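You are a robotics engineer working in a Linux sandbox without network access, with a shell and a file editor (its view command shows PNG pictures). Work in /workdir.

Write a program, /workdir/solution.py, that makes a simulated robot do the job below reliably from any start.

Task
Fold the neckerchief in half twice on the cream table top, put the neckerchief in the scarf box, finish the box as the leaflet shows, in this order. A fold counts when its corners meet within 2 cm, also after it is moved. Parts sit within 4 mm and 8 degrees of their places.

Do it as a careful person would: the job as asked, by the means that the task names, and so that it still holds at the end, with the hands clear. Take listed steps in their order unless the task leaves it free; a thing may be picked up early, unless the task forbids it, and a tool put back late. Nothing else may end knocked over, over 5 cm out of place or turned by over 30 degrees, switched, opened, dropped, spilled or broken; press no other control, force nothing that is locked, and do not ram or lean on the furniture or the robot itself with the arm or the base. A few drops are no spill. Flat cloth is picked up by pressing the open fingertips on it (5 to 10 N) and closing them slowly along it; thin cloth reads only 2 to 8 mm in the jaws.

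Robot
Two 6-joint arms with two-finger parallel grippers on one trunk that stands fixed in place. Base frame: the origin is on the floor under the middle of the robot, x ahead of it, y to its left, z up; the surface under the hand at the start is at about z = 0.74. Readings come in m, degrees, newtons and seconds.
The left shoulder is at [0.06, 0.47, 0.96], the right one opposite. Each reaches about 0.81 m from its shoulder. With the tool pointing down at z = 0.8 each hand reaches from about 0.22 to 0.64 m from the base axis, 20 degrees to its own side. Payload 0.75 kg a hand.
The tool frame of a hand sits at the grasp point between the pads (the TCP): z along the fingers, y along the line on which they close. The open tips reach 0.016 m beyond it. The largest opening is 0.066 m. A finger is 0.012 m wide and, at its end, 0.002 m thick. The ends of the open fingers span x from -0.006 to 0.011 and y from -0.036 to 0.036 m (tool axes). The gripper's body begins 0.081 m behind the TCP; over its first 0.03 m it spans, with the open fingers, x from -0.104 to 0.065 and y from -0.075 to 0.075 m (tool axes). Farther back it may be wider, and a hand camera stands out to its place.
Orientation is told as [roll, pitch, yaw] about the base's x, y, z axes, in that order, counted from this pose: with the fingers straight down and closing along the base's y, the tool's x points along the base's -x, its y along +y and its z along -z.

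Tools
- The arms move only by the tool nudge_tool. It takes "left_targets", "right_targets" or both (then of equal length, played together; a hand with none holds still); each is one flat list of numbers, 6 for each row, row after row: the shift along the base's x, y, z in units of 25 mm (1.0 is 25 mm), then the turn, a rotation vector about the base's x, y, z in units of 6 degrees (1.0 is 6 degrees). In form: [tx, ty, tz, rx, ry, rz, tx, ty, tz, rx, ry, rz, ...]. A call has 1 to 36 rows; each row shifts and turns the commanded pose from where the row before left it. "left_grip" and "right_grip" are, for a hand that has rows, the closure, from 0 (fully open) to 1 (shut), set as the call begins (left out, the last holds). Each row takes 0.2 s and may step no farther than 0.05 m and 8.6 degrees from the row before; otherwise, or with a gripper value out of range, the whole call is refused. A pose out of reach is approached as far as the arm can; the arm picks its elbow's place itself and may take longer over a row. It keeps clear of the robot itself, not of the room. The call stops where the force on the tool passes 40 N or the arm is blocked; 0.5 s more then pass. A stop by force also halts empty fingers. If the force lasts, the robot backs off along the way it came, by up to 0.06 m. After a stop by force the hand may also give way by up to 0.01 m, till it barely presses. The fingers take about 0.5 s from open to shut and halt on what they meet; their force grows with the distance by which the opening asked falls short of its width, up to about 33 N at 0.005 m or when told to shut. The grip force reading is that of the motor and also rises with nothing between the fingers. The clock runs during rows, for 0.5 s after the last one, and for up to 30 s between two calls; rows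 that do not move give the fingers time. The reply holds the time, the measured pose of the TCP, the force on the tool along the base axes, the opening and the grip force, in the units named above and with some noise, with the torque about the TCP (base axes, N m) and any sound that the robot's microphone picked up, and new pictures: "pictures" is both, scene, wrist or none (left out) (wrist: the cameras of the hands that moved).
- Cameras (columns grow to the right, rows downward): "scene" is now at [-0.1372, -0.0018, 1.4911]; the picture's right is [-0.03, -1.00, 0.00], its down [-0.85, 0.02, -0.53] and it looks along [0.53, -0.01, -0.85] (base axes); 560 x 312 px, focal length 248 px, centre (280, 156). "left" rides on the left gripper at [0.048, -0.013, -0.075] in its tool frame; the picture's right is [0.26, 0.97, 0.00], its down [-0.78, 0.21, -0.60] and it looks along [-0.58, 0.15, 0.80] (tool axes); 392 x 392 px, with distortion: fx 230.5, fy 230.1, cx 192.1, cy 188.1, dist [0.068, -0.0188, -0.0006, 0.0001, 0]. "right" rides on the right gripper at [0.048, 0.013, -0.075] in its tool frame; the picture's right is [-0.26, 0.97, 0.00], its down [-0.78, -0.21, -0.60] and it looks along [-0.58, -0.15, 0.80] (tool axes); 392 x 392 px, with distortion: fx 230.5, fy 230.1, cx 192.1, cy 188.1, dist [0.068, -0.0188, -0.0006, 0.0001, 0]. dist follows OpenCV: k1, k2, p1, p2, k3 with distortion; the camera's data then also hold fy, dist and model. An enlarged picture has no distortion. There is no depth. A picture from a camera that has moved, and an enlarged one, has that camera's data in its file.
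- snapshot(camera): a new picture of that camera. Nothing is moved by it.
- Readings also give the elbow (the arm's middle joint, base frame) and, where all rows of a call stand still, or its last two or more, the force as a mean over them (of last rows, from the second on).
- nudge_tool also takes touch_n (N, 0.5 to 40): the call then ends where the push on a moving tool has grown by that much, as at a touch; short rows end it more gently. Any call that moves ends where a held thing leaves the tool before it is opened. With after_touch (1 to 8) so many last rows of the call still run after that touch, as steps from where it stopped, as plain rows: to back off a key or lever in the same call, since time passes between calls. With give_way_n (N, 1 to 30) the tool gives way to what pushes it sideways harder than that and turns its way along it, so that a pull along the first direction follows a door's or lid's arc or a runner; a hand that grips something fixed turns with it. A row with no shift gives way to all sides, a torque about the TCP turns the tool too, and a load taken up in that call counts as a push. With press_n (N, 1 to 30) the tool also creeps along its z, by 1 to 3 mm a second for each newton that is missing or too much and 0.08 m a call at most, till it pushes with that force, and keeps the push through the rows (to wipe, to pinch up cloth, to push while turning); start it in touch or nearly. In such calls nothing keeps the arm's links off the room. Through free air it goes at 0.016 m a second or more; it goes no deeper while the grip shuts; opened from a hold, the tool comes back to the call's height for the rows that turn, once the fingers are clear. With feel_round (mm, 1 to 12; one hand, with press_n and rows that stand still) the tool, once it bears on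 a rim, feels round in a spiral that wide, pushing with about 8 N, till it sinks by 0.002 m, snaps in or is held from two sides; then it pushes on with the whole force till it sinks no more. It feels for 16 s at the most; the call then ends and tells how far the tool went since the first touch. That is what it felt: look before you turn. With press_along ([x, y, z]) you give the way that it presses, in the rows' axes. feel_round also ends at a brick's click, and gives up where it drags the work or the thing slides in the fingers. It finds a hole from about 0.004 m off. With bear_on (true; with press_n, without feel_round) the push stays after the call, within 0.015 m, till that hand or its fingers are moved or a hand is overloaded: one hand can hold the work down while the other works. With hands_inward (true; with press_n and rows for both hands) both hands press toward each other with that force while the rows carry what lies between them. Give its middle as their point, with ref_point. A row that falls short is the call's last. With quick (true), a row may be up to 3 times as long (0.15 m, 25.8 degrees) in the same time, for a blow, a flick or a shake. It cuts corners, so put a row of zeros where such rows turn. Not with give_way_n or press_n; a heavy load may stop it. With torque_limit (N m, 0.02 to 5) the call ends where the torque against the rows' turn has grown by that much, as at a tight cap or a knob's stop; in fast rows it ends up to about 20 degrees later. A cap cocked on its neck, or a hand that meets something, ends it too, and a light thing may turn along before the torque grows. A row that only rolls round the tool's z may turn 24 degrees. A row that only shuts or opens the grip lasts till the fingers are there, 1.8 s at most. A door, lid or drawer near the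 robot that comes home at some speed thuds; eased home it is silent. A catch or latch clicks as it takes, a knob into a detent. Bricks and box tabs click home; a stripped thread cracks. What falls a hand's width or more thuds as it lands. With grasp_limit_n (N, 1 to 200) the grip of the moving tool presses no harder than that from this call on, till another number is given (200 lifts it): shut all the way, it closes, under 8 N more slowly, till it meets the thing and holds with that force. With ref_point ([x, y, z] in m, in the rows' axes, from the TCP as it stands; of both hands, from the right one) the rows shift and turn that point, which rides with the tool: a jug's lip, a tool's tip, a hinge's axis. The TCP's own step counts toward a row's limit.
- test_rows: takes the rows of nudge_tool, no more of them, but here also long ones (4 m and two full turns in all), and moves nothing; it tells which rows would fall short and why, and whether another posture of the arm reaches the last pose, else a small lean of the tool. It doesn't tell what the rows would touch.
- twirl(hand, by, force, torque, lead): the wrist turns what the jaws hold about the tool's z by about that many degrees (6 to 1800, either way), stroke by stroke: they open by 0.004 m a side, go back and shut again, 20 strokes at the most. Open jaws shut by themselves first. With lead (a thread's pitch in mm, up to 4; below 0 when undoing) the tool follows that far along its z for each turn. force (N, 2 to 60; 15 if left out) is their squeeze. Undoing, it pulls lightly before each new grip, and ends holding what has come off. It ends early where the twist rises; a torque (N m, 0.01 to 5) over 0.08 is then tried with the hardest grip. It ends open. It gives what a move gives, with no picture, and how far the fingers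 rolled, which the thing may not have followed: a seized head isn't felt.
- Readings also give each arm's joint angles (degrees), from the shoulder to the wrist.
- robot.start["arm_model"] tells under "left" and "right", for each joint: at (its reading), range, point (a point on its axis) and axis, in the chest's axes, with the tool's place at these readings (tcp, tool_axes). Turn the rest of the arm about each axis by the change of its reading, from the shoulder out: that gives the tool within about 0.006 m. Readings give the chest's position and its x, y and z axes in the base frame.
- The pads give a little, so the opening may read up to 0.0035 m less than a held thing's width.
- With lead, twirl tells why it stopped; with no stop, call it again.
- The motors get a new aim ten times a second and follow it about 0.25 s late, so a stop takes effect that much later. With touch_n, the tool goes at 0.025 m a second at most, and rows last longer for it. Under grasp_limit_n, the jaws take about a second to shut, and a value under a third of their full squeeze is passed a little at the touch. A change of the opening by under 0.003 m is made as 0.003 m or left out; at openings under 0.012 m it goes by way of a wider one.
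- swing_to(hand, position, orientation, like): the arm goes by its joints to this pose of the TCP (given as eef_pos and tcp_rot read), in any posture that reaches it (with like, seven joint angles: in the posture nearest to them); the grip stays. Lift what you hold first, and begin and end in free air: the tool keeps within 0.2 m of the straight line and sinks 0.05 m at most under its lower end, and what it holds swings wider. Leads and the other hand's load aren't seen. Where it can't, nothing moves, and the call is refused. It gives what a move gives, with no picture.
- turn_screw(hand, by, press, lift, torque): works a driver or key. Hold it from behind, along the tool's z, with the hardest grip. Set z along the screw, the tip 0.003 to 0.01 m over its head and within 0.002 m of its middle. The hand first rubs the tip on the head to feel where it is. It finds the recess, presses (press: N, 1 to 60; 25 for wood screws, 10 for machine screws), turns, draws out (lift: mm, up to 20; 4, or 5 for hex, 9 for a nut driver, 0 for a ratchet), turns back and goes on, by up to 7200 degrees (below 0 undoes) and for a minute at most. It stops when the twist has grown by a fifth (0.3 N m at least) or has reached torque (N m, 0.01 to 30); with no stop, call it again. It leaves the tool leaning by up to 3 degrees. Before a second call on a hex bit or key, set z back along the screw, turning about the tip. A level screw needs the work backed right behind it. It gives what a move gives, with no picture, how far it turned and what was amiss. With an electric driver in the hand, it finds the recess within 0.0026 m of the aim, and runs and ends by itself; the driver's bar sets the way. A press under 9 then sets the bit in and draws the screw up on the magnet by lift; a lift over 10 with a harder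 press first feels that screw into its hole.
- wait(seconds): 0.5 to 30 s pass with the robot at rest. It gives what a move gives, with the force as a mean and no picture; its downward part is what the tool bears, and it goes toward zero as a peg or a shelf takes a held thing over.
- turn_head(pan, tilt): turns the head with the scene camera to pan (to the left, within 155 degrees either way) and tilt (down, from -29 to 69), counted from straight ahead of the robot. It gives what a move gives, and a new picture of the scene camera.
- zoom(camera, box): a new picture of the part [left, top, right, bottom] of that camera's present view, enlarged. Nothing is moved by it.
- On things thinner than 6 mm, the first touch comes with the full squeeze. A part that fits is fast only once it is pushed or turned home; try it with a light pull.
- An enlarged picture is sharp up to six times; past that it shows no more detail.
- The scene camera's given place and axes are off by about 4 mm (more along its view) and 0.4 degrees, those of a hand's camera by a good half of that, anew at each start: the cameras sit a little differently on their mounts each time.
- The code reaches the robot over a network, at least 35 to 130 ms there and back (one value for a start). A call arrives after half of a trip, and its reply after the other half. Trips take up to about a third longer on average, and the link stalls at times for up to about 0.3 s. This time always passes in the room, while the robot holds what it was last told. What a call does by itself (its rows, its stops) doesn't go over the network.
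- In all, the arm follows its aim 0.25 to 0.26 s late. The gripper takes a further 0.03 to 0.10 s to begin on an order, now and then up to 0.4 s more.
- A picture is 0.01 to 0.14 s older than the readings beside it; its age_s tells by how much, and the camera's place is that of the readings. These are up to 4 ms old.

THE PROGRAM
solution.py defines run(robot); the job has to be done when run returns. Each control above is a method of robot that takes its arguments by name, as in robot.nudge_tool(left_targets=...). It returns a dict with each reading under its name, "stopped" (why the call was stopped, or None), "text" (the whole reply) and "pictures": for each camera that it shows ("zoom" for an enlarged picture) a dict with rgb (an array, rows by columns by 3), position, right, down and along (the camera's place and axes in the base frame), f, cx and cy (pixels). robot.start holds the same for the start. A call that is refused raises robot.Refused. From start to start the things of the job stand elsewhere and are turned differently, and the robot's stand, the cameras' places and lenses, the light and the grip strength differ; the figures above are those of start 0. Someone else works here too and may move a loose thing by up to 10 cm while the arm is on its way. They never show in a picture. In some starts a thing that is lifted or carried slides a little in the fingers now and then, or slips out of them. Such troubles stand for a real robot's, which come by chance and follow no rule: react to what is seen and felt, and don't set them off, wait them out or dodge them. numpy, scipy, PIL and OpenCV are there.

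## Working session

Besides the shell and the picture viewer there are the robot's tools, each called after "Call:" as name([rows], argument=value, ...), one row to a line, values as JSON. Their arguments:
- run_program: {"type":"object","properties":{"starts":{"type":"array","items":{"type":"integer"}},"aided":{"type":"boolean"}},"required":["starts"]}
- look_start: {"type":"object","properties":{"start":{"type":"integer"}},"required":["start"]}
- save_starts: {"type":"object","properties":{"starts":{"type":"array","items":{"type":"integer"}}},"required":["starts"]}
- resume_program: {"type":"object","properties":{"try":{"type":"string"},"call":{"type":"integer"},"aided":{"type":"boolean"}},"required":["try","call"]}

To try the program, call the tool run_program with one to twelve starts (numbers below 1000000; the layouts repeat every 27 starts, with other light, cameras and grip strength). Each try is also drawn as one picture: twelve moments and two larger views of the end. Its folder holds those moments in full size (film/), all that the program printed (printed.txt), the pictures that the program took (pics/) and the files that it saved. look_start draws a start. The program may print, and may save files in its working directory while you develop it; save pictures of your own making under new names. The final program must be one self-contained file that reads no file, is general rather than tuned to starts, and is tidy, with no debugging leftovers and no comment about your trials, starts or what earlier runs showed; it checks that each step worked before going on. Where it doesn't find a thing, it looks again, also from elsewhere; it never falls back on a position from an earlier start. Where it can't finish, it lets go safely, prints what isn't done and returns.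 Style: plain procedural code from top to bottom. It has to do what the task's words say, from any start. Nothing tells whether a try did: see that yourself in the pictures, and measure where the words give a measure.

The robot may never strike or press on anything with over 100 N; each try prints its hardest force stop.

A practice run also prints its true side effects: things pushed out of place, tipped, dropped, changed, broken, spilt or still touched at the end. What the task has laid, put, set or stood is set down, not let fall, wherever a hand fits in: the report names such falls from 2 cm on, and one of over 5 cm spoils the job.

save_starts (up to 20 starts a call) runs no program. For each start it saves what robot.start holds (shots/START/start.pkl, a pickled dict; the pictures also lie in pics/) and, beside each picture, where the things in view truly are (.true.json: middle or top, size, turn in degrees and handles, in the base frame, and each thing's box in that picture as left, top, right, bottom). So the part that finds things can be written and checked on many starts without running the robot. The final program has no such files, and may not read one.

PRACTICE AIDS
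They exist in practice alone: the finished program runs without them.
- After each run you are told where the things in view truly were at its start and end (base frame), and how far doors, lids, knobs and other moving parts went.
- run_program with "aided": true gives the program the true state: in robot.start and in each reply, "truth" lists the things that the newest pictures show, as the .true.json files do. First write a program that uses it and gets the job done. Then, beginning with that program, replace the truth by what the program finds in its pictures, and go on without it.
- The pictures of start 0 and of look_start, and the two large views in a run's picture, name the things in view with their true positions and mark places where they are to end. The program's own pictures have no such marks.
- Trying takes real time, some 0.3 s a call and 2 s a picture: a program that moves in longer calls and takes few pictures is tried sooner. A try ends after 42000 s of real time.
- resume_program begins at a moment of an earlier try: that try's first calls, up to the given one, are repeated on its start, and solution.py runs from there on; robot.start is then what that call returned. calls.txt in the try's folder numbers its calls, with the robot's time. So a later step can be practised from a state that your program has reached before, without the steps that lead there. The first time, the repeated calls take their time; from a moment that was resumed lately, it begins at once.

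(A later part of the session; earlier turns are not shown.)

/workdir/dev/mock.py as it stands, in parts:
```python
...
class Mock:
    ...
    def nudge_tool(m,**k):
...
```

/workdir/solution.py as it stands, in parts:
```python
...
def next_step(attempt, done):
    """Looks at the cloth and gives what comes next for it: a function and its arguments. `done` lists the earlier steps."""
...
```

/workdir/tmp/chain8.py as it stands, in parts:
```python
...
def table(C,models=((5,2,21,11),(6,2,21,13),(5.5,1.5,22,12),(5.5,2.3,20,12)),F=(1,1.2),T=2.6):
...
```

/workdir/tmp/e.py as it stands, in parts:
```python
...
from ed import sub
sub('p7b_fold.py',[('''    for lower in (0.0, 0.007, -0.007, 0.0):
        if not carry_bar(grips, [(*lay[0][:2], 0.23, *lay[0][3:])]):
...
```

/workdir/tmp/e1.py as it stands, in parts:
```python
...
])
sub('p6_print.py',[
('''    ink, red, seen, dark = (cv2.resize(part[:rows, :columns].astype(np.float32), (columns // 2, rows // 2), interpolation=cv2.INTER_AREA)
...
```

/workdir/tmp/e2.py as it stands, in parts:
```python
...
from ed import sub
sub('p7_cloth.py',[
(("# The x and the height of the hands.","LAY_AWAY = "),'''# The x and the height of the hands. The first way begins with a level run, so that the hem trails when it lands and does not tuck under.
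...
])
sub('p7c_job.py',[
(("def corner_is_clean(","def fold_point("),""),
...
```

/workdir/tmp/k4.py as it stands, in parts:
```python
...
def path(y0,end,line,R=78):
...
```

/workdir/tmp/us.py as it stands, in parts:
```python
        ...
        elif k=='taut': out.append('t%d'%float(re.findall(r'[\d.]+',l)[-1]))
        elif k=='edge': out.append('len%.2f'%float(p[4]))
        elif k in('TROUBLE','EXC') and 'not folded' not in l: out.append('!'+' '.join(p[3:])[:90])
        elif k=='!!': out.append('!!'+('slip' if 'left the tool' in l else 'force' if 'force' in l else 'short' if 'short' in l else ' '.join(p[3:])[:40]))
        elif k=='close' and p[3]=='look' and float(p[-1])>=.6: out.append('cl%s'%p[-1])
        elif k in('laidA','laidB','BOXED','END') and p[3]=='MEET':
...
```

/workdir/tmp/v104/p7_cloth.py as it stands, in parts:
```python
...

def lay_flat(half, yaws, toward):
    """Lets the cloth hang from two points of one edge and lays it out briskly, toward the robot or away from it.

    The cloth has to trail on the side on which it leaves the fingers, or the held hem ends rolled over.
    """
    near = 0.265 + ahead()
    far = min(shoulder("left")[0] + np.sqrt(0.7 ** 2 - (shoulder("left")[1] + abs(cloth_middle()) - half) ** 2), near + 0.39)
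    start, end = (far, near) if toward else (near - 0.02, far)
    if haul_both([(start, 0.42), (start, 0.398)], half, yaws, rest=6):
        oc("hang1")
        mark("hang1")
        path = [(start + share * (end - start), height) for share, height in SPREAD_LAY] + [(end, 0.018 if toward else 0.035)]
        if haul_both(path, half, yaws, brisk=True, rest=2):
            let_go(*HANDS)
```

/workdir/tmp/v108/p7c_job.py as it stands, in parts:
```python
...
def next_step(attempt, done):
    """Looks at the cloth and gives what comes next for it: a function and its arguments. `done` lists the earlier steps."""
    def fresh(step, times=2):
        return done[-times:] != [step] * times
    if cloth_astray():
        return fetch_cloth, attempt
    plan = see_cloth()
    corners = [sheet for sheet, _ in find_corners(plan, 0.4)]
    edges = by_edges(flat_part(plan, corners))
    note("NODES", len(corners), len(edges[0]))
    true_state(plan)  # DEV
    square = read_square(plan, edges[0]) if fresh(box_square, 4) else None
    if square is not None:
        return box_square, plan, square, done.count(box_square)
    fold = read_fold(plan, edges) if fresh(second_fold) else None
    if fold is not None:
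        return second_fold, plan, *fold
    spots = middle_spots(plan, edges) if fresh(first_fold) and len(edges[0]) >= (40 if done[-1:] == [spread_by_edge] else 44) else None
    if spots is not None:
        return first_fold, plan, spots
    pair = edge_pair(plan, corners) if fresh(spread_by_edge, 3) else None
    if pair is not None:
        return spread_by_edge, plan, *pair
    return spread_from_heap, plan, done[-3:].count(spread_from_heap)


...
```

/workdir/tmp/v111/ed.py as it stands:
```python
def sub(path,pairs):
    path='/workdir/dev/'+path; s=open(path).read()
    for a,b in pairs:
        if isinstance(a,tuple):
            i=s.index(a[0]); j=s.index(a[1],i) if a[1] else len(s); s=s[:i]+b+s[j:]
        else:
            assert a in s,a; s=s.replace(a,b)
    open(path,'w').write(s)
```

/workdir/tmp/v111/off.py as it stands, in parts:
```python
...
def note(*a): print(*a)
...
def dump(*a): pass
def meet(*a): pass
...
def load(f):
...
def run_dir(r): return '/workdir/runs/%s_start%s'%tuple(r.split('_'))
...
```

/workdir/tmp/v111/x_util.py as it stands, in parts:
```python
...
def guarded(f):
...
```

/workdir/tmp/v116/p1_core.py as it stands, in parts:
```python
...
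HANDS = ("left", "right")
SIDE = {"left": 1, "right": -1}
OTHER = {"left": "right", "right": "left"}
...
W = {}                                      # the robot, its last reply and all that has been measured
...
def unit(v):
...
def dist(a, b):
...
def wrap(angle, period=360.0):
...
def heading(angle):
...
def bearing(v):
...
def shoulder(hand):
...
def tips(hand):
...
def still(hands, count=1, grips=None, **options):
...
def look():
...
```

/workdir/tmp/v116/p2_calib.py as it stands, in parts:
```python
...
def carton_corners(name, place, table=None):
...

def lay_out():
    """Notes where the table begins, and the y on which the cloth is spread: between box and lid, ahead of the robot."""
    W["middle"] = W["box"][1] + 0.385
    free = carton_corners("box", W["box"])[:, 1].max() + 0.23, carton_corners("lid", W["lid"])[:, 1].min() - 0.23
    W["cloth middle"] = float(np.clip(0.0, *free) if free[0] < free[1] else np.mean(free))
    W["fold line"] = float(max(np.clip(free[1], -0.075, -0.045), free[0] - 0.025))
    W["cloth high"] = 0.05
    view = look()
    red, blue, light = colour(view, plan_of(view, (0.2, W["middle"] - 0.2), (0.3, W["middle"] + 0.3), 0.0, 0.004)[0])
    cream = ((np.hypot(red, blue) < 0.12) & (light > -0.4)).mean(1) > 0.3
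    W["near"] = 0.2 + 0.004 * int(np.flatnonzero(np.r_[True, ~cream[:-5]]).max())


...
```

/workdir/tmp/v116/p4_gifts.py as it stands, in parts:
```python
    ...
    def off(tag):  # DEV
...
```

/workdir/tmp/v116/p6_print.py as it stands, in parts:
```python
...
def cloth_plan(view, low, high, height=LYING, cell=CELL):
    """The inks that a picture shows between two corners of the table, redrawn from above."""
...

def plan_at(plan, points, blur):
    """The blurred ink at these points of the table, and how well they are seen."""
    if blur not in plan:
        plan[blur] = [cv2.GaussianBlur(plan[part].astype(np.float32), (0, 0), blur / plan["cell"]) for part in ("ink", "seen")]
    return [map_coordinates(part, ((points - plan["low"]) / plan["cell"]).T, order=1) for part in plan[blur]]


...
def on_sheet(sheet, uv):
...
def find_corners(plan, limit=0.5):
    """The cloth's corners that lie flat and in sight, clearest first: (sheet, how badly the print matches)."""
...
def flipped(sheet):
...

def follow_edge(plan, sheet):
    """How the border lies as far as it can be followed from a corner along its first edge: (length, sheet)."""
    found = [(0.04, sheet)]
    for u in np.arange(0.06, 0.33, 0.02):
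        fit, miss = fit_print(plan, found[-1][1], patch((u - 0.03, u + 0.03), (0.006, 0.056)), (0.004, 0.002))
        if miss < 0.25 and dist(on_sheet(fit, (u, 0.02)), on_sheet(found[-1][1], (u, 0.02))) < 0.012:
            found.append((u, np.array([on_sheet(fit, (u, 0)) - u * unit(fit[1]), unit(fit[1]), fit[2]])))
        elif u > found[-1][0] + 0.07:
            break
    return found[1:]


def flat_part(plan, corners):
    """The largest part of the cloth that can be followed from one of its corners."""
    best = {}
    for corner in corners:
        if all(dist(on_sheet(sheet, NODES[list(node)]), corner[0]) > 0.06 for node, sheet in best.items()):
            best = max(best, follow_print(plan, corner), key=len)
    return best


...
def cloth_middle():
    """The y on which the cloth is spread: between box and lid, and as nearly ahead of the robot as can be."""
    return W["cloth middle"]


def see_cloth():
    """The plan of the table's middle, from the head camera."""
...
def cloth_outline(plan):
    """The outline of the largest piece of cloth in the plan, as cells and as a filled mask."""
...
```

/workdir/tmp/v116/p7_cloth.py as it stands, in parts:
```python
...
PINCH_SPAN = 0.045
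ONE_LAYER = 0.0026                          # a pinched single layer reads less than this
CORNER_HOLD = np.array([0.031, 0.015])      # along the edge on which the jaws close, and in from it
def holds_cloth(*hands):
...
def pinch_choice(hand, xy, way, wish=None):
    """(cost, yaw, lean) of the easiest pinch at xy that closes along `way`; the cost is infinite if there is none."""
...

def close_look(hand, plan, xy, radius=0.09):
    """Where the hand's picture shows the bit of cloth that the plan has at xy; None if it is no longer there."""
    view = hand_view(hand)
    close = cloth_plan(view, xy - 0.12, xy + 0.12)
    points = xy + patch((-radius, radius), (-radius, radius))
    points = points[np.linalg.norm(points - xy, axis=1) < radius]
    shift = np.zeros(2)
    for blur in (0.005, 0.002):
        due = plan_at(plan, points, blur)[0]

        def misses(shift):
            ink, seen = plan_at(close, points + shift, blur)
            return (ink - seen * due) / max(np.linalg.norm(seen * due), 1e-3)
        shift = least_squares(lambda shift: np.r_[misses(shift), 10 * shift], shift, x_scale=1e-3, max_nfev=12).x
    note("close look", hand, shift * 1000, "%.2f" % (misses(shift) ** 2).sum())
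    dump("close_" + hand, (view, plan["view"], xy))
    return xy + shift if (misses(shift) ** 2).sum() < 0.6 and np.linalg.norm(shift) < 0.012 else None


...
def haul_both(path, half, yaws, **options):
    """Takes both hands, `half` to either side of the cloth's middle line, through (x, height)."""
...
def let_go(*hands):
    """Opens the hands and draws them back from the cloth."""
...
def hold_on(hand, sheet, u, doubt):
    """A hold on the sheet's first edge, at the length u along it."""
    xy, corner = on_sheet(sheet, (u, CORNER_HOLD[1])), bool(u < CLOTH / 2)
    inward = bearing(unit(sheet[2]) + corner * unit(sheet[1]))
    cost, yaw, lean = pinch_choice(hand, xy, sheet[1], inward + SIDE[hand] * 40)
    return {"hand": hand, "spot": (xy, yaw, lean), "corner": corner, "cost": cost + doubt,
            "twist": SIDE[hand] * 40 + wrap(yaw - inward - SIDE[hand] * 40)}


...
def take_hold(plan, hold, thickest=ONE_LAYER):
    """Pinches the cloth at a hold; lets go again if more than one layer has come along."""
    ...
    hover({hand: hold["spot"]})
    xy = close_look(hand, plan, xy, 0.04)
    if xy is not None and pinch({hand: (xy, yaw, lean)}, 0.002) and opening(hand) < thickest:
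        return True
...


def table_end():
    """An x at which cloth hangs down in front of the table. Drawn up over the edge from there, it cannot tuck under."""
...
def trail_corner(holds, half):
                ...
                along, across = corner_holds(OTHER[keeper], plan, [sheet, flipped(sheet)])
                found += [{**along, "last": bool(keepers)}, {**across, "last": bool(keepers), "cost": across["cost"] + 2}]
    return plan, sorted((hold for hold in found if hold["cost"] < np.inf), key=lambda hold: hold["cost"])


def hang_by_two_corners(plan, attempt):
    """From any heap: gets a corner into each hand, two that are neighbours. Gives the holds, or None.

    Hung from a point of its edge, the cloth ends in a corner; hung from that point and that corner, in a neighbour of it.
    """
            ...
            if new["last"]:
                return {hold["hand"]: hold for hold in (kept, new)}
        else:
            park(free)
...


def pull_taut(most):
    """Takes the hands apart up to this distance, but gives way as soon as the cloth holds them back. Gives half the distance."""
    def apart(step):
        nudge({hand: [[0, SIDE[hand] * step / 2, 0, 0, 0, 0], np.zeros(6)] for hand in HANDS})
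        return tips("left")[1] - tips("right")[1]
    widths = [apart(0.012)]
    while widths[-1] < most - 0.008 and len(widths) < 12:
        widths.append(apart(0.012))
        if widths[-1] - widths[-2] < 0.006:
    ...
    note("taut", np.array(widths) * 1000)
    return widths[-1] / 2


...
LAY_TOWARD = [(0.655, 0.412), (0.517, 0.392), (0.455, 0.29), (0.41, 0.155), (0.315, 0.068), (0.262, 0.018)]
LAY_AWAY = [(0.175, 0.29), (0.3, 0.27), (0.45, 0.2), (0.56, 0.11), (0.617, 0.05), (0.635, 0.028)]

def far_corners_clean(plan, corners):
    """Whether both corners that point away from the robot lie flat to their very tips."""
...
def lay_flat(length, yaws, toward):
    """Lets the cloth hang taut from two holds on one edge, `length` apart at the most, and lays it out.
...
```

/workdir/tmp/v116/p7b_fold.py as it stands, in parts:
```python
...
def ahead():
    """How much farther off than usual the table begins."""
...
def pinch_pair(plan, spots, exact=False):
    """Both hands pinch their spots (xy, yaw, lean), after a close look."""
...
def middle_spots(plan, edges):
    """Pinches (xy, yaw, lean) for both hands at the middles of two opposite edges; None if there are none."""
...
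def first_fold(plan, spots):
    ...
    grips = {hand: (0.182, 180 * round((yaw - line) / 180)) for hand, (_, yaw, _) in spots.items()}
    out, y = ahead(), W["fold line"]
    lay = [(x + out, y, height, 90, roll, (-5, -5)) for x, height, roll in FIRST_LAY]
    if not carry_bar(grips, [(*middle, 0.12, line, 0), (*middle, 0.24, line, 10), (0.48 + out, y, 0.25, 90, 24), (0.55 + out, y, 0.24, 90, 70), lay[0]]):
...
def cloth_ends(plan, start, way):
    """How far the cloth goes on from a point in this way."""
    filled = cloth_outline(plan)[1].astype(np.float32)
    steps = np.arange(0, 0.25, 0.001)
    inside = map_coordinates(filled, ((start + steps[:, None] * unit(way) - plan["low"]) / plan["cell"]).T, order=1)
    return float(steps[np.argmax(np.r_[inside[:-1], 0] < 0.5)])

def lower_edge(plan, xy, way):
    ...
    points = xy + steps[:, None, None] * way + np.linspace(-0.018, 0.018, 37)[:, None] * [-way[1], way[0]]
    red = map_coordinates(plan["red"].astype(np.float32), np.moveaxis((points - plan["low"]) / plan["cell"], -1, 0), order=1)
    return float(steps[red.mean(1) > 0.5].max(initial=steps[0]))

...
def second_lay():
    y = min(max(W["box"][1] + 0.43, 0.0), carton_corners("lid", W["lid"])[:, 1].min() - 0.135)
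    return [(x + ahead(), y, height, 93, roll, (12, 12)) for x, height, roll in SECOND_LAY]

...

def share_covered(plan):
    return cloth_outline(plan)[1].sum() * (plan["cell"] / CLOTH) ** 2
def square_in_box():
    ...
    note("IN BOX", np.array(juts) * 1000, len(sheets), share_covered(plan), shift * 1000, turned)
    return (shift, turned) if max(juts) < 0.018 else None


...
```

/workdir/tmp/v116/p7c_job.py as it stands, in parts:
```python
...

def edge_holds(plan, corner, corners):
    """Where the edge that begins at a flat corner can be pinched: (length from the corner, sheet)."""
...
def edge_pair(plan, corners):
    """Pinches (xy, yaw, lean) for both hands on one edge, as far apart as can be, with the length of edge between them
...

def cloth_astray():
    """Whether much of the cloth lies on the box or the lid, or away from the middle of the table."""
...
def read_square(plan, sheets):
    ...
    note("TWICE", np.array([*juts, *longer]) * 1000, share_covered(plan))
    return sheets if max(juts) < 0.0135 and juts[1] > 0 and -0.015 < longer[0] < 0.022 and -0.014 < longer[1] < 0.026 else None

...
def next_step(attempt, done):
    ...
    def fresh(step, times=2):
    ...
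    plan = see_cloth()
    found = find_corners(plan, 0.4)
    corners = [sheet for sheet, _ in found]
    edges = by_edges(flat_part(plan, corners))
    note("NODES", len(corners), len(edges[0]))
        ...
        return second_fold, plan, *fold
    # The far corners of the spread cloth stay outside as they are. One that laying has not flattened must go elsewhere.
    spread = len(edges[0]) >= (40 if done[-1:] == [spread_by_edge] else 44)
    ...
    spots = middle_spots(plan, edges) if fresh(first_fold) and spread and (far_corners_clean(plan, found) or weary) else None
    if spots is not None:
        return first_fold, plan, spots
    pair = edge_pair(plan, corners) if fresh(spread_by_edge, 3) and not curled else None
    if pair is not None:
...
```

```bash
cd /workdir; sed -n 78,171p dev/p3_see.py; sed -n 1,22p dev/p4_gifts.py; grep -n -B1 -A8 "^def in_cloth_zone" dev/p*.py
```

```text
    fits = [least_squares(lambda p: lenient(gift_misses(view, size, flat_frame(p, height), pixels)), [*xy, yaw],
                          x_scale=[1e-3, 1e-3, 3.0], max_nfev=20)
            for yaw in range(0, 90 if size[0] == size[1] else 180, 30)]
    best = min(fits, key=lambda fit: fit.cost)
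    return best.x, float(np.sqrt(np.mean(best.fun ** 2)))


def table_middle():
    """The y of the middle of the free part of the table, between the box and the lid."""
    return W["middle"]


def survey():
    """With the hands out of the way: notes where the box, the lid, the cloth and the gifts are."""
    park(*HANDS)
    look()
    for name in ("lid", "box"):
        place = find_carton(name, W["overview"])
        if place is not None and dist(place[:2], W[name][:2]) > 0.012 and (name == "lid" or dist(W["lid"][:2], W["box"][:2]) > 0.25):
            place = locate_carton(name)[0]
            W[name] = W[name] if place is None else place
    y = table_middle()
    found, cloth = {}, []
    for side in (1, -1):
        view = look_at([above((x, y + side * across), 0.0) for x in (0.22, 0.8) for across in (-0.03, 0.68)])
        for name in GIFTS:
            for score, xy, _ in gift_patches(view, name):
                if 0.17 < xy[0] < 0.85 and abs(xy[1] - y) < 0.72:
                    on_lid = dist(xy, W["lid"][:2]) < 0.2 and clearance([above(xy, 0.0)], carton_blocks("lid")) < 0.01
                    found.setdefault(name, []).append((score + 2 * on_lid + 8 * max(xy[0] - 0.78, 0), tuple(xy)))
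        rgb, seen = plan_of(view, (0.2, y - 0.7), (0.8, y + 0.7), 0.01, 0.005)
        cloth.append(seen & cloth_red(view, rgb))
    W["gifts"] = {name: np.array(min(places)[1]) for name, places in found.items() if min(places)[0] < 2.9}
    cover = cv2.resize((cloth[0] | cloth[1]).astype(np.float32), None, fx=0.25, fy=0.25, interpolation=cv2.INTER_AREA)
    W["cloth"] = np.argwhere(cover > 0.2) * 0.02 + [0.208, y - 0.692]


def cloth_red(view, rgb=None):
    red, blue, _ = colour(view, rgb, 0.6)
    return (red > 0.58) & (blue > -0.08)


def support(view, pixels):
    """The height of what a gift seen at these pixels stands on (the lid, the box's insert or floor, the table), and its xy."""
    for name, height, start in (("lid", LID_HIGH, -1.0), ("box", POCKET_TOP, POCKET_ROW - 0.029), ("box", 0.011, -1.0)):
        xy = on_level(view, pixels.mean(0), height + 0.014)[:2]
        local = apply(np.linalg.inv(flat_frame(W[name])), [*xy, 0])[:2]
        if local[0] > start and (abs(local) < SHAPES[name][0, :2]).all():
            return height, xy
    return 0.0, on_level(view, pixels.mean(0), 0.014)[:2]


def stances(name):
    """The gift's size and its own frame (z toward its top): as it stands, as it lies with its top along x, and upside down."""
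    length, width, high = GIFTS[name][0]
    on_side = (high, length, width), frame([-high / 2, 0, width / 2], [[0, 0, 1], [1, 0, 0], [0, 1, 0]])
    on_end = (high, width, length), frame([-high / 2, 0, length / 2], [[0, 0, 1], [0, 1, 0], [-1, 0, 0]])
    on_top = (length, width, high), frame([0, 0, high], FINGERS_DOWN)
    return [((length, width, high), np.eye(4)), on_side] + [on_end] * (length != width) + [on_top] * (name in SEAMS)


def top_shows(view, name, own):
    """How clearly the cap, or the seam under the gift's lid, shows where it is due for this frame of the gift: 0 to 1."""
    (length, width, _), (red, blue, light) = GIFTS[name][0], view["colour"]
    if name == "scent bottle":
        return float(np.mean(sample(blue, project(view, apply(own, block(0.006, 0.006, 0.028, 0.032)))) < -0.3))
    if name not in SEAMS:
        return 0.0
    eye, marks = apply(np.linalg.inv(own), view["T"][:3, 3]), []
    for face in COMPASS[::9]:
        if unit(eye)[:2] @ face > 0.25:
            line = face * width / 2 + np.linspace(-0.3, 0.3, 9)[:, None] * width * face[::-1]
            image = red if name == "ring case" else -light
            profile = np.array([sample(image, project(view, apply(own, np.c_[line, np.full(9, z)]))).mean()
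                                for z in SEAMS[name] + np.arange(-0.005, 0.0051, 0.0005)])
            marks.append((profile[6:-6] - np.maximum(profile[:-12], profile[12:])).max())
    return float(np.clip(max(marks, default=0) / 0.1, 0, 1))


def gift_in(view, name, near, within):
    """The gift as this picture shows it within some distance of `near`, or None."""
    fits = []
    for _, _, pixels in gift_patches(view, name)[:3]:
        height, xy = support(view, pixels)
        for lying, (size, own) in enumerate(stances(name) if dist(xy, near[:2]) < within else []):
            fitted, miss = fit_gift(view, size, xy, pixels, height)
            for yaw in range(0, 360 if lying else 1, 90 if abs(size[0] - size[1]) < 0.002 else 180):
                place = fitted + [0, 0, yaw]
                doubt = miss - 0.6 * top_shows(view, name, flat_frame(place, height) @ own) + 0.35 * (lying > 0)
                fits.append({"name": name, "size": size, "place": place, "height": height, "lying": lying > 0, "miss": miss, "doubt": doubt})
    gift = min((fit for fit in fits if fit["miss"] < (2.5 if fit["height"] else 1.4)), key=lambda fit: fit["doubt"], default=None)
    note("gift_in", name, view["camera"], gift and (gift["place"], gift["height"], "LYING" * gift["lying"], "%.2f" % gift["miss"]))
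    W["fits"] = fits  # DEV
    return gift


# ---------------------------------------------------------------- room for the hands

PLATE = [-0.325, 0.0, 0.0, 0.5, 1.0, 0.11]  # blocks: x, y, yaw, half length, half width, height


def carton_blocks(name):
    length, width, _ = SHAPES[name][0]
    if name == "box":
        return np.array([[*W["box"], length, width, BOX_HIGH]])
    return np.array([[*W["lid"], length, width, LID_HIGH], [*W["lid"], 0.04, 0.07, 0.052]])


def box_parts():
    """The box's four walls and the insert with the pockets."""
    length, width, _ = SHAPES["box"][0]
    parts = [(x, 0, 0.002, width, BOX_HIGH) for x in (-length, length)] + [(0, y, length, 0.002, BOX_HIGH) for y in (-width, width)]
    parts += [(POCKET_ROW, 0, 0.029, width, POCKET_TOP - 0.003)]
    return np.array([[*apply(flat_frame(W["box"]), [x, y, 0])[:2], W["box"][2], *rest] for x, y, *rest in parts])


dev/p4_gifts.py-319-
dev/p4_gifts.py:320:def in_cloth_zone(xy, margin=0.0):
dev/p4_gifts.py-321-    """Whether the cloth passes here as it is spread, folded and drawn into the box."""
dev/p4_gifts.py-322-    x, y = xy[0] - margin, xy[1]
dev/p4_gifts.py-323-    return (x < 0.74 and abs(y - cloth_middle()) < 0.29 + margin) or (x < W["box"][0] + 0.25 and W["box"][1] - 0.05 - margin < y < cloth_middle())
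dev/p4_gifts.py-324-
dev/p4_gifts.py-325-
dev/p4_gifts.py-326-def clear_the_table():
dev/p4_gifts.py-327-    """Moves the gifts that stand where the cloth is to be spread to one side."""
dev/p4_gifts.py-328-    stays = []
```

```bash
cd /workdir; python3 - <<'E'
import sys; sys.path.insert(0,'/workdir/dev')
from off import *
for r in ('095','104','105','111'):
  out=[]
  for d in sorted(glob.glob('/workdir/runs/%s_start*'%r),key=lambda d:int(d.split('start')[1])):
    s=int(d.split('start')[1]); T0={t['name']:t for t in json.load(open(f'/workdir/shots/{s}/pics/000_scene.true.json'))['things'] if 'centre' in t}
    F=sorted(glob.glob(d+'/[0-9]*_state.pkl'))
    if not F: continue
    for f in (F[0],F[-1]):
        _,T=load(f)
        for n in ('scarf box','scarf box lid'):
            if n in T and n in T0 and dist(T[n]['centre'][:2],T0[n]['centre'][:2])>.006: out.append('%d@%s %s %s'%(s,f.split('/')[-1][:3],n[6:],((np.array(T[n]['centre'])-T0[n]['centre'])[:2]*1000).round()))
  print(r,out)
E
grep -l "moved" runs/111_start*/*.txt | head; head -5 runs/111_start8/log.txt | cut -c1-200; grep -n "force" runs/111_start8/log.txt | cut -c1-250
```

```text
095 ['11@118 box lid [82.  6.]', '11@493 box lid [82.  6.]']
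104 []
105 []
111 ['0@141 box lid [-12.  -1.]', '0@597 box lid [-12.  -1.]', '2@598 box [ -2. -10.]']
31 #19 calibrated {'left': 8, 'right': 8} 0.12266797858952685 1315
31 #20 DONE calibrate
31 #24 gift_in ring case scene (array([ 0.337,  0.019, 36.777]), 0.0, '', '0.13')
31 #24 move right ring case [ 0.337  0.019 36.777] (0, 0, 0.01) [  0.28   -0.579 315.   ]
54 #26 close ring case [-2.857  0.899  0.   ] 0.9384023018773391 0.5578604558850222
12:82 #44 !! nudge_tool stopped in row 2 (right hand): the force on the tool passed its limit at 40 N (the readings are from after the stop); the commanded pose is now the measured one []
```

```bash
cd /workdir; python3 - <<'E'
import sys; sys.path.insert(0,'dev')
from ed import sub
sub('p2_calib.py',[
(('def lay_out():','    view = look()\n    red, blue'),'''def free_lane(margin):
    """The least and the greatest y that are this far from the box and from the lid."""
    return carton_corners("box", W["box"])[:, 1].max() + margin, carton_corners("lid", W["lid"])[:, 1].min() - margin


def lay_out():
    """Notes the middle of the table and where it begins."""
    W["middle"] = W["box"][1] + 0.385
    W["cloth high"] = 0.05
'''),
])
sub('p6_print.py',[
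(('def follow_edge(','def flat_part('),''),
('''    return W["cloth middle"]
''','''    low, high = free_lane(0.23)
    return float(np.clip(0.0, low, high) if low < high else (low + high) / 2)
'''),
])
sub('p7b_fold.py',[
('''    out, y = ahead(), W["fold line"]
''','''    low, high = free_lane(0.23)
    out, y = ahead(), max(np.clip(high, -0.075, -0.045), low - 0.025)
'''),
('''    y = min(max(W["box"][1] + 0.43, 0.0), carton_corners("lid", W["lid"])[:, 1].min() - 0.135)
''','''    y = min(max(free_lane(0.305)[0], 0.0), free_lane(0.135)[1])
'''),
('''    return (shift, turned) if max(juts) < 0.018 else None
''','''    return (shift, turned) if corners_meet(juts) else None
'''),
('''def share_covered(''','''def corners_meet(juts):
    return np.linalg.norm(np.maximum(np.add(juts, 0.0025), 0)) < 0.0165


def share_covered('''),
])
sub('p7_cloth.py',[
("ONE_LAYER = 0.0026 ","ONE_LAYER = 0.00245"),
('''    points = points[np.linalg.norm(points - xy, axis=1) < radius]
''','''    near_cloth = cv2.dilate(plan["red"].astype(np.float32), np.ones((9, 9))) * cv2.erode(plan["seen"].astype(np.float32), np.ones((7, 7)), borderValue=0)
    points = points[(np.linalg.norm(points - xy, axis=1) < radius) & (plan_sample(plan, near_cloth, points) > 0.5)]
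'''),
('''            "twist": SIDE[hand] * 40 + wrap(yaw - inward - SIDE[hand] * 40)}
''','''            "twist": SIDE[hand] * 40 + wrap(yaw - inward - SIDE[hand] * 40), "sense": np.sign(np.linalg.det(sheet[1:]))}
'''),
('''                found += [{**along, "last": bool(keepers)}, {**across, "last": bool(keepers), "cost": across["cost"] + 2}]
''','''                shared = {"last": bool(keepers), "sense": along["sense"]}
                doubt = 1.5 * (bool(keepers) and along["sense"] != SIDE[OTHER[keeper]])
                found += [{**hold, **shared, "across": k, "cost": hold["cost"] + 2 * k + doubt} for k, hold in enumerate((along, across))]
'''),
('''Gives the holds, or None.

    Hung''','''Gives the holds, the older first, or None.

    Hung'''),
('''                return {hold["hand"]: hold for hold in (kept, new)}
''','''                return kept, new
'''),
(('def pull_taut(most):','    def apart('),'''def hang_taut(yaws, most):
    """Lifts the cloth by two corners and takes the hands apart till it holds them back, or up to `most`. Gives half their
    distance, or None if the cloth is lost."""
'''),
('''    widths = [apart(0.012)]
    while widths[-1] < most - 0.008 and len(widths) < 12:
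''','''    x, _, z = (tips("left") + tips("right")) / 2
    if not haul_both([(np.clip(x, 0.36, 0.48), height) for height in (np.clip(z - W["table"], 0.15, 0.39), 0.39)], 0.124, yaws):
        return None
    widths = [apart(0.012)]
    while widths[-1] < most - 0.008 and len(widths) < 16:
'''),
('''    return widths[-1] / 2
''','''    return widths[-1] / 2 if holds_cloth(*HANDS) else None
'''),
(('def far_corners_clean(',None),'''def lay_flat(half, yaws, toward):
    """Lays out the cloth that hangs taut from two corners. It is to trail on the side on which it leaves the fingers."""
    reach = shoulder("left")[0] + np.sqrt(0.7 ** 2 - (shoulder("left")[1] + abs(cloth_middle()) - half) ** 2)
    path = [(min(x + ahead(), reach), height) for x, height in (LAY_TOWARD if toward else LAY_AWAY)]
    if toward:
        laid = haul_both(path[:1], half, yaws, rest=10) and haul_both(path[1:], half, yaws, brisk=True, rest=2)
        dump("laid", see_cloth()["view"]); meet("LAID")  # DEV
    else:
        laid = haul_both([(0.3, 0.47), (table_end(), 0.47)], half, yaws, rest=6) and haul_both(path, half, yaws, rest=2)
    if laid:
        let_go(*HANDS)
'''),
])
sub('p6_print.py',[
('''def plan_at(''','''def plan_sample(plan, image, points):
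    """The values of an image that is laid out like the plan, at these points of the table."""
    return map_coordinates(image.astype(np.float32, copy=False), np.moveaxis((points - plan["low"]) / plan["cell"], -1, 0), order=1)


def plan_at('''),
('''    return [map_coordinates(part, ((points - plan["low"]) / plan["cell"]).T, order=1) for part in plan[blur]]
''','''    return [plan_sample(plan, part, points) for part in plan[blur]]
'''),
])
sub('p7b_fold.py',[
('''    filled = cloth_outline(plan)[1].astype(np.float32)
    steps = np.arange(0, 0.25, 0.001)
    inside = map_coordinates(filled, ((start + steps[:, None] * unit(way) - plan["low"]) / plan["cell"]).T, order=1)
''','''    steps = np.arange(0, 0.25, 0.001)
    inside = plan_sample(plan, cloth_outline(plan)[1], start + steps[:, None] * unit(way))
'''),
('''    red = map_coordinates(plan["red"].astype(np.float32), np.moveaxis((points - plan["low"]) / plan["cell"], -1, 0), order=1)
    return float(steps[red.mean(1) > 0.5]''','''    return float(steps[plan_sample(plan, plan["red"], points).mean(1) > 0.5]'''),
])
sub('p7c_job.py',[
(('def edge_holds(','def cloth_astray('),'''def edge_pair(corners):
    """Pinches (xy, yaw, lean) for both hands at the two ends of one edge, and the way in which the cloth lies from it;
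    None if there are none."""
    ways, best = [way for sheet in corners for way in (sheet, flipped(sheet))], (20.0, None)
    for left, right in ((left, right) for left in ways for right in ways if left[0, 1] > right[0, 1]):
        way = unit(right[0] - left[0])
        if 0.3 < dist(left[0], right[0]) < 0.41 and left[2] @ right[2] > 0.5 and min(left[1] @ way, -right[1] @ way) > 0.8:
            spots, total = {}, 4 * (1 + way[1])
            for hand, sheet in zip(HANDS, (left, right)):
                xy = on_sheet(sheet, CORNER_HOLD)
                cost, yaw, lean = pinch_choice(hand, xy, sheet[1], wrap(bearing(sheet[1]) - 90, 180))
                spots[hand], total = (xy, yaw, lean), total + cost
            best = min(best, (total, (spots, left[2])), key=lambda choice: choice[0])
    return best[1]


def spread_by_edge(plan, spots, inward):
    if pinch_pair(plan, spots):
        line = bearing(spots["left"][0] - spots["right"][0])
        yaws = {hand: 180 * round((yaw + 90 - line) / 180) for hand, (_, yaw, _) in spots.items()}
        note("edge pair", 0.33, line, yaws)
        half = hang_taut(yaws, 0.338)
        if half is not None:
            lay_flat(half, yaws, inward @ heading(line - 90) > 0)


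def spread_from_heap(plan, attempt):
    """Each hand turns so that the edge between them runs straight. Which edge that is at the older hold shows in the length:
    a pinch gathers up some of the edge along which it closes."""
    holds = hang_by_two_corners(plan, attempt)
    if holds is None:
        return
    kept, last = holds

    def yaws(sense):
        return {hold["hand"]: hold["twist"] - SIDE[hold["hand"]] * 90 + 45 * way for hold, way in ((kept, sense), (last, last["sense"]))}
    sense, longer = SIDE[kept["hand"]], 0.035 * last["across"]
    half = hang_taut(yaws(sense), 0.35 + longer)
    if half is not None and kept["sense"] * np.sign(0.324 + longer - 2 * half) != sense:
        sense = -sense
        half = hang_taut(yaws(sense), 0.35 + longer)
    note("SENSE", kept["hand"], sense * SIDE[kept["hand"]], last["sense"] * SIDE[last["hand"]], last["across"], yaws(sense))
    if half is not None:
        lay_flat(half, yaws(sense), True)


'''),
('''    return sheets if max(juts) < 0.0135 and juts[1] > 0 and -0.015''','''    return sheets if corners_meet(juts) and -0.015'''),
('''    found = find_corners(plan, 0.4)
    corners = [sheet for sheet, _ in found]
''','''    corners = [sheet for sheet, _ in find_corners(plan, 0.4)]
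'''),
(('    # The far corners of the spread','    if spots is not None:'),'''    spots = middle_spots(plan, edges) if fresh(first_fold) and len(edges[0]) >= 38 else None
'''),
('''edge_pair(plan, corners) if fresh(spread_by_edge, 3) and not curled else None''','''edge_pair(corners) if fresh(spread_by_edge) else None'''),
])
E
grep -n "cloth middle\|fold line\|pull_taut" dev/*.py; cat > tmp/cl2.py <<'E'
import sys; sys.path.insert(0,'/workdir/dev')
from off import *
import off
res=[]
off.note=lambda *a: res.append(a)
for f in sorted(glob.glob('/workdir/runs/111_start*/*_close_*.pkl')):
    (view,pv,xy),T=load(f); m=cloth_middle(); plan=cloth_plan(pv,np.array([.2,m-.3]),np.array([.68,m+.3])); plan['view']=pv
    off.hand_view=lambda h:view
    n=int(f.split('/')[-1].split('_')[0]); old=[l for l in open('/'.join(f.split('/')[:-1])+'/log.txt') if ' #%d close look %s'%(n,view['camera']) in l][0]
    nxt=[l for l in open('/'.join(f.split('/')[:-1])+'/log.txt') if ' #%d HOLD'%(n-1) in l]
    off.close_look(view['camera'],plan,xy,.04 if nxt else .09); a=res[-1]; o=np.array(old.split('[')[1].split(']')[0].split(),float)
    if float(a[3])>.25 or dist(o,a[2])>1.5 or float(old.split()[-1])>.55: print(f.split('start')[1],o,old.split()[-1],'->',a[2],a[3])
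print(len(res))
E
python3 tmp/cl2.py
```

```text
0/142_close_right.pkl [-8.38   2.377] 0.25 -> [-8.158  2.403] 0.39
0/164_close_right.pkl [-1.245  2.317] 0.38 -> [-1.223  2.318] 0.81
0/266_close_left.pkl [-1.647 -0.163] 0.82 -> [-0.707  0.419] 0.02
0/274_close_left.pkl [-1.615 -0.342] 0.83 -> [-0.705  0.423] 0.02
0/305_close_left.pkl [-1.663  0.073] 1.00 -> [-0.592  0.588] 0.03
0/313_close_left.pkl [-1.43  -0.076] 1.08 -> [-0.46   0.338] 0.02
0/321_close_left.pkl [-1.491 -0.14 ] 1.10 -> [-0.441  0.612] 0.02
0/526_close_left.pkl [ 6.241 -1.64 ] 0.54 -> [ 7.809 -0.089] 0.21
1/158_close_left.pkl [-1.158 -0.657] 0.10 -> [-1.384 -0.6  ] 0.30
1/185_close_right.pkl [ 0.107 -1.761] 0.05 -> [0.188 0.263] 0.01
1/216_close_left.pkl [ 0.677 -0.773] 0.75 -> [-0.038  0.348] 0.06
1/225_close_left.pkl [-0.391 -0.765] 0.74 -> [-0.329  0.227] 0.05
1/301_close_right.pkl [-4.368 18.698] 0.32 -> [-4.368 18.698] 0.32
11/280_close_left.pkl [ 2.436 -1.907] 0.20 -> [ 3.746 -1.463] 0.32
11/462_close_right.pkl [-2.137 27.777] 0.39 -> [-2.578 27.825] 0.39
2/209_close_right.pkl [0.025 2.697] 0.17 -> [1.489 0.786] 0.02
2/259_close_left.pkl [ 5.336 -5.597] 0.35 -> [ 6.674 -2.967] 0.29
2/386_close_right.pkl [-2.183  1.914] 0.07 -> [-0.315  1.267] 0.07
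2/439_close_left.pkl [ 4.709 -7.557] 0.36 -> [ 6.31  -5.291] 0.34
20/536_close_left.pkl [ 8.345 -5.829] 0.30 -> [10.165 -3.812] 0.36
22/288_close_left.pkl [-18.911  -0.733] 0.26 -> [-0.45  0.77] 0.09
22/288_close_right.pkl [2.997 7.356] 0.73 -> [ 0.78  -0.672] 0.01
22/298_close_left.pkl [-19.445  -0.821] 0.26 -> [-0.886  0.686] 0.09
22/298_close_right.pkl [3.205 7.377] 0.70 -> [ 0.785 -0.421] 0.01
22/346_close_left.pkl [-17.865  -1.29 ] 0.22 -> [-1.415  0.184] 0.15
22/346_close_right.pkl [-0.806  5.286] 0.61 -> [-0.08   0.242] 0.08
22/356_close_left.pkl [-17.478  -1.549] 0.21 -> [-1.8   -0.043] 0.14
22/356_close_right.pkl [-0.68   4.917] 0.60 -> [ 0.229 -0.101] 0.08
22/411_close_right.pkl [-1.797 -0.602] 0.31 -> [-0.002 -0.073] 0.00
23/268_close_left.pkl [ 9.956 -7.252] 0.45 -> [13.919 -0.714] 0.45
5/106_close_right.pkl [15.124 20.997] 0.20 -> [17.362 22.756] 0.33
5/131_close_left.pkl [-2.353 -5.798] 0.29 -> [-2.353 -5.798] 0.29
5/194_close_right.pkl [-3.552 -4.705] 0.47 -> [-3.174 -5.071] 0.71
5/240_close_right.pkl [-2.627  1.388] 0.46 -> [-2.225  1.689] 0.70
5/328_close_right.pkl [-3.891  6.675] 0.32 -> [-4.225  5.324] 0.45
5/373_close_right.pkl [-4.859 -0.803] 0.04 -> [-7.238 -1.866] 0.05
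6/174_close_right.pkl [-4.116  7.135] 0.22 -> [-4.182  7.305] 0.34
6/198_close_right.pkl [-2.317  6.109] 0.23 -> [-2.317  6.397] 0.40
6/290_close_right.pkl [-10.313   0.64 ] 0.15 -> [-12.144  -0.683] 0.20
8/448_close_left.pkl [-0.161  0.137] 0.05 -> [2.059 0.191] 0.11
8/501_close_left.pkl [10.848 -3.703] 0.29 -> [12.569 -2.078] 0.18
9/135_close_right.pkl [-5.729  0.202] 0.16 -> [-6.078  0.142] 0.28
9/266_close_left.pkl [ 7.235 -2.764] 0.29 -> [ 8.703 -1.437] 0.11
210
```

```bash
cd /workdir; python3 - <<'E'
import sys; sys.path.insert(0,'dev')
from ed import sub
sub('p7_cloth.py',[
("def close_look(hand, plan, xy, radius=0.09):","def close_look(hand, plan, xy, radius=0.09, within=0.017):"),
(".sum() < 0.6 and np.linalg.norm(shift) < 0.012 else None",".sum() < 0.85 and np.linalg.norm(shift) < within else None"),
("close_look(hand, plan, xy, 0.04)","close_look(hand, plan, xy, 0.04, 0.012)"),
])
s=open('tmp/us.py').read()
s=s.replace("float(p[-1])>=.6","float(p[-1])>=.85").replace("        elif k=='edge'","        elif k=='SENSE': out.append('<%s K%+d D%+d x%s>'%(p[3][0],float(p[4]),float(p[5]),p[6]))\n        elif k=='scooped': out.append('sc%.0f'%(float(p[3])*1e4))\n        elif k=='IN': out.append('IN'+str([round(float(x)) for x in l.split('[')[1].split(']')[0].split()]).replace(' ','')+'%.0f'%float(p[-1]))\n        elif k=='edge'")
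open('tmp/us.py','w').write(s)
E
ls runs/111_start6/mark*PC*; cat > dev/m_t.py <<'E'
def main(V):
    import copy
    for l,r in ((0,0),(-90,0),(0,90),(-180,0),(0,180),(90,0),(0,-90),(-90,90)):
        print('==',l,r)
        W['robot'].nudge_tool(left_targets=[0]*6,right_targets=[0]*6,left_grip=1,right_grip=1); still(HANDS)
        hang_taut({'left':l+90*(l<0),'right':r-90*(r>0)},.31); y={'left':l,'right':r}; half=hang_taut(y,.31)
        lay_flat(half,y,True)
run=guarded(main)
E
M=$(ls runs/111_start6/mark*PC* | tail -1); python3 dev/build.py dev/m_t.py $M; python3 dev/mock.py $M | cut -c1-300
```

```text
runs/111_start6/mark_350_PC.pkl
runs/111_start6/mark_386_PC.pkl
111_start6 resume at call 386
== 0 0
== -90 0
== 0 90
== -180 0
== 0 180
== 90 0
== 0 -90
== -90 90
ok
```

```bash
cd /workdir; sed -i 's/^OPT.update.*/OPT.update(until=1000,steps=30,gifts=700)/' dev/m_all.py; python3 dev/build.py dev/m_all.py; python3 -c "
import ast,builtins
s=open('solution.py').read(); t=ast.parse(s)
d={n.name for n in ast.walk(t) if isinstance(n,(ast.FunctionDef,ast.ClassDef))}|{n.id for n in ast.walk(t) if isinstance(n,ast.Name) and isinstance(n.ctx,ast.Store)}|{a.arg for n in ast.walk(t) if isinstance(n,ast.arguments) for a in n.args+n.kwonlyargs+[x for x in (n.vararg,n.kwarg) if x]}|{(a.asname or a.name).split('.')[0] for n in ast.walk(t) if isinstance(n,(ast.Import,ast.ImportFrom)) for a in n.names}|set(dir(builtins))|{n.name for n in ast.walk(t) if isinstance(n,ast.ExceptHandler)}
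print({n.id for n in ast.walk(t) if isinstance(n,ast.Name)}-d)"; mkdir -p tmp/v117; cp dev/p*.py tmp/v117; python3 - <<'E'
import sys; sys.path.insert(0,'/workdir/dev')
from off import *
import off
off.true_state=lambda p:0; off.note=lambda *a:0
for r,calls in (('111_0',(243,448)),('111_5',(327,)),('111_6',(461,501)),('111_18',(309,410)),('111_20',(267,)),('111_22',(254,287)),('111_8',(209,)),('111_2',(242,308,557)),('111_1',(184,))):
  for c in calls:
    v,T=load(run_dir(r)+'/%03d_state.pkl'%c); m=cloth_middle(); plan=cloth_plan(v,np.array([.2,m-.3]),np.array([.68,m+.3]))
    off.see_cloth=lambda:plan; s=next_step(0,[]); print(r,c,s[0].__name__,{h:np.r_[p[0],p[1:]] for h,p in s[2].items()} if isinstance(s[2],dict) and 'left' in s[2] else '')
E
```

```text
set()
111_0 243 spread_from_heap 
111_0 448 first_fold {'left': array([  0.434,   0.175, -87.201,   0.   ]), 'right': array([ 0.436, -0.179, 89.772,  0.   ])}
111_5 327 spread_from_heap 
111_6 461 first_fold {'left': array([  0.361,   0.112, -77.082,   0.   ]), 'right': array([ 0.441, -0.223, 97.614,  0.   ])}
111_6 501 first_fold {'left': array([  0.442,   0.133, -92.056,   0.   ]), 'right': array([ 0.445, -0.229, 90.229,  0.   ])}
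111_18 309 spread_from_heap 
111_18 410 spread_by_edge {'left': array([ 0.256,  0.151, -5.038,  0.   ]), 'right': array([ 0.254, -0.152,  3.003,  0.   ])}
111_20 267 spread_from_heap 
111_22 254 spread_by_edge {'left': array([ 0.602,  0.098,  3.516, 30.   ]), 'right': array([ 0.571, -0.229, -7.962,  0.   ])}
111_22 287 first_fold {'left': array([  0.45 ,   0.132, -92.94 ,   0.   ]), 'right': array([ 0.433, -0.23 , 89.441,  0.   ])}
111_8 209 spread_by_edge {'left': array([ 0.575,  0.182, 20.208,  0.   ]), 'right': array([ 0.61 , -0.141, -1.605, 18.   ])}
111_2 242 second_fold 
111_2 308 box_square 
111_2 557 spread_by_edge {'left': array([ 0.26 ,  0.218, -5.576,  0.   ]), 'right': array([ 0.257, -0.077,  0.931,  0.   ])}
111_1 184 spread_by_edge {'left': array([0.403, 0.126, 4.731, 0.   ]), 'right': array([ 0.413, -0.207, -1.451,  0.   ])}
```

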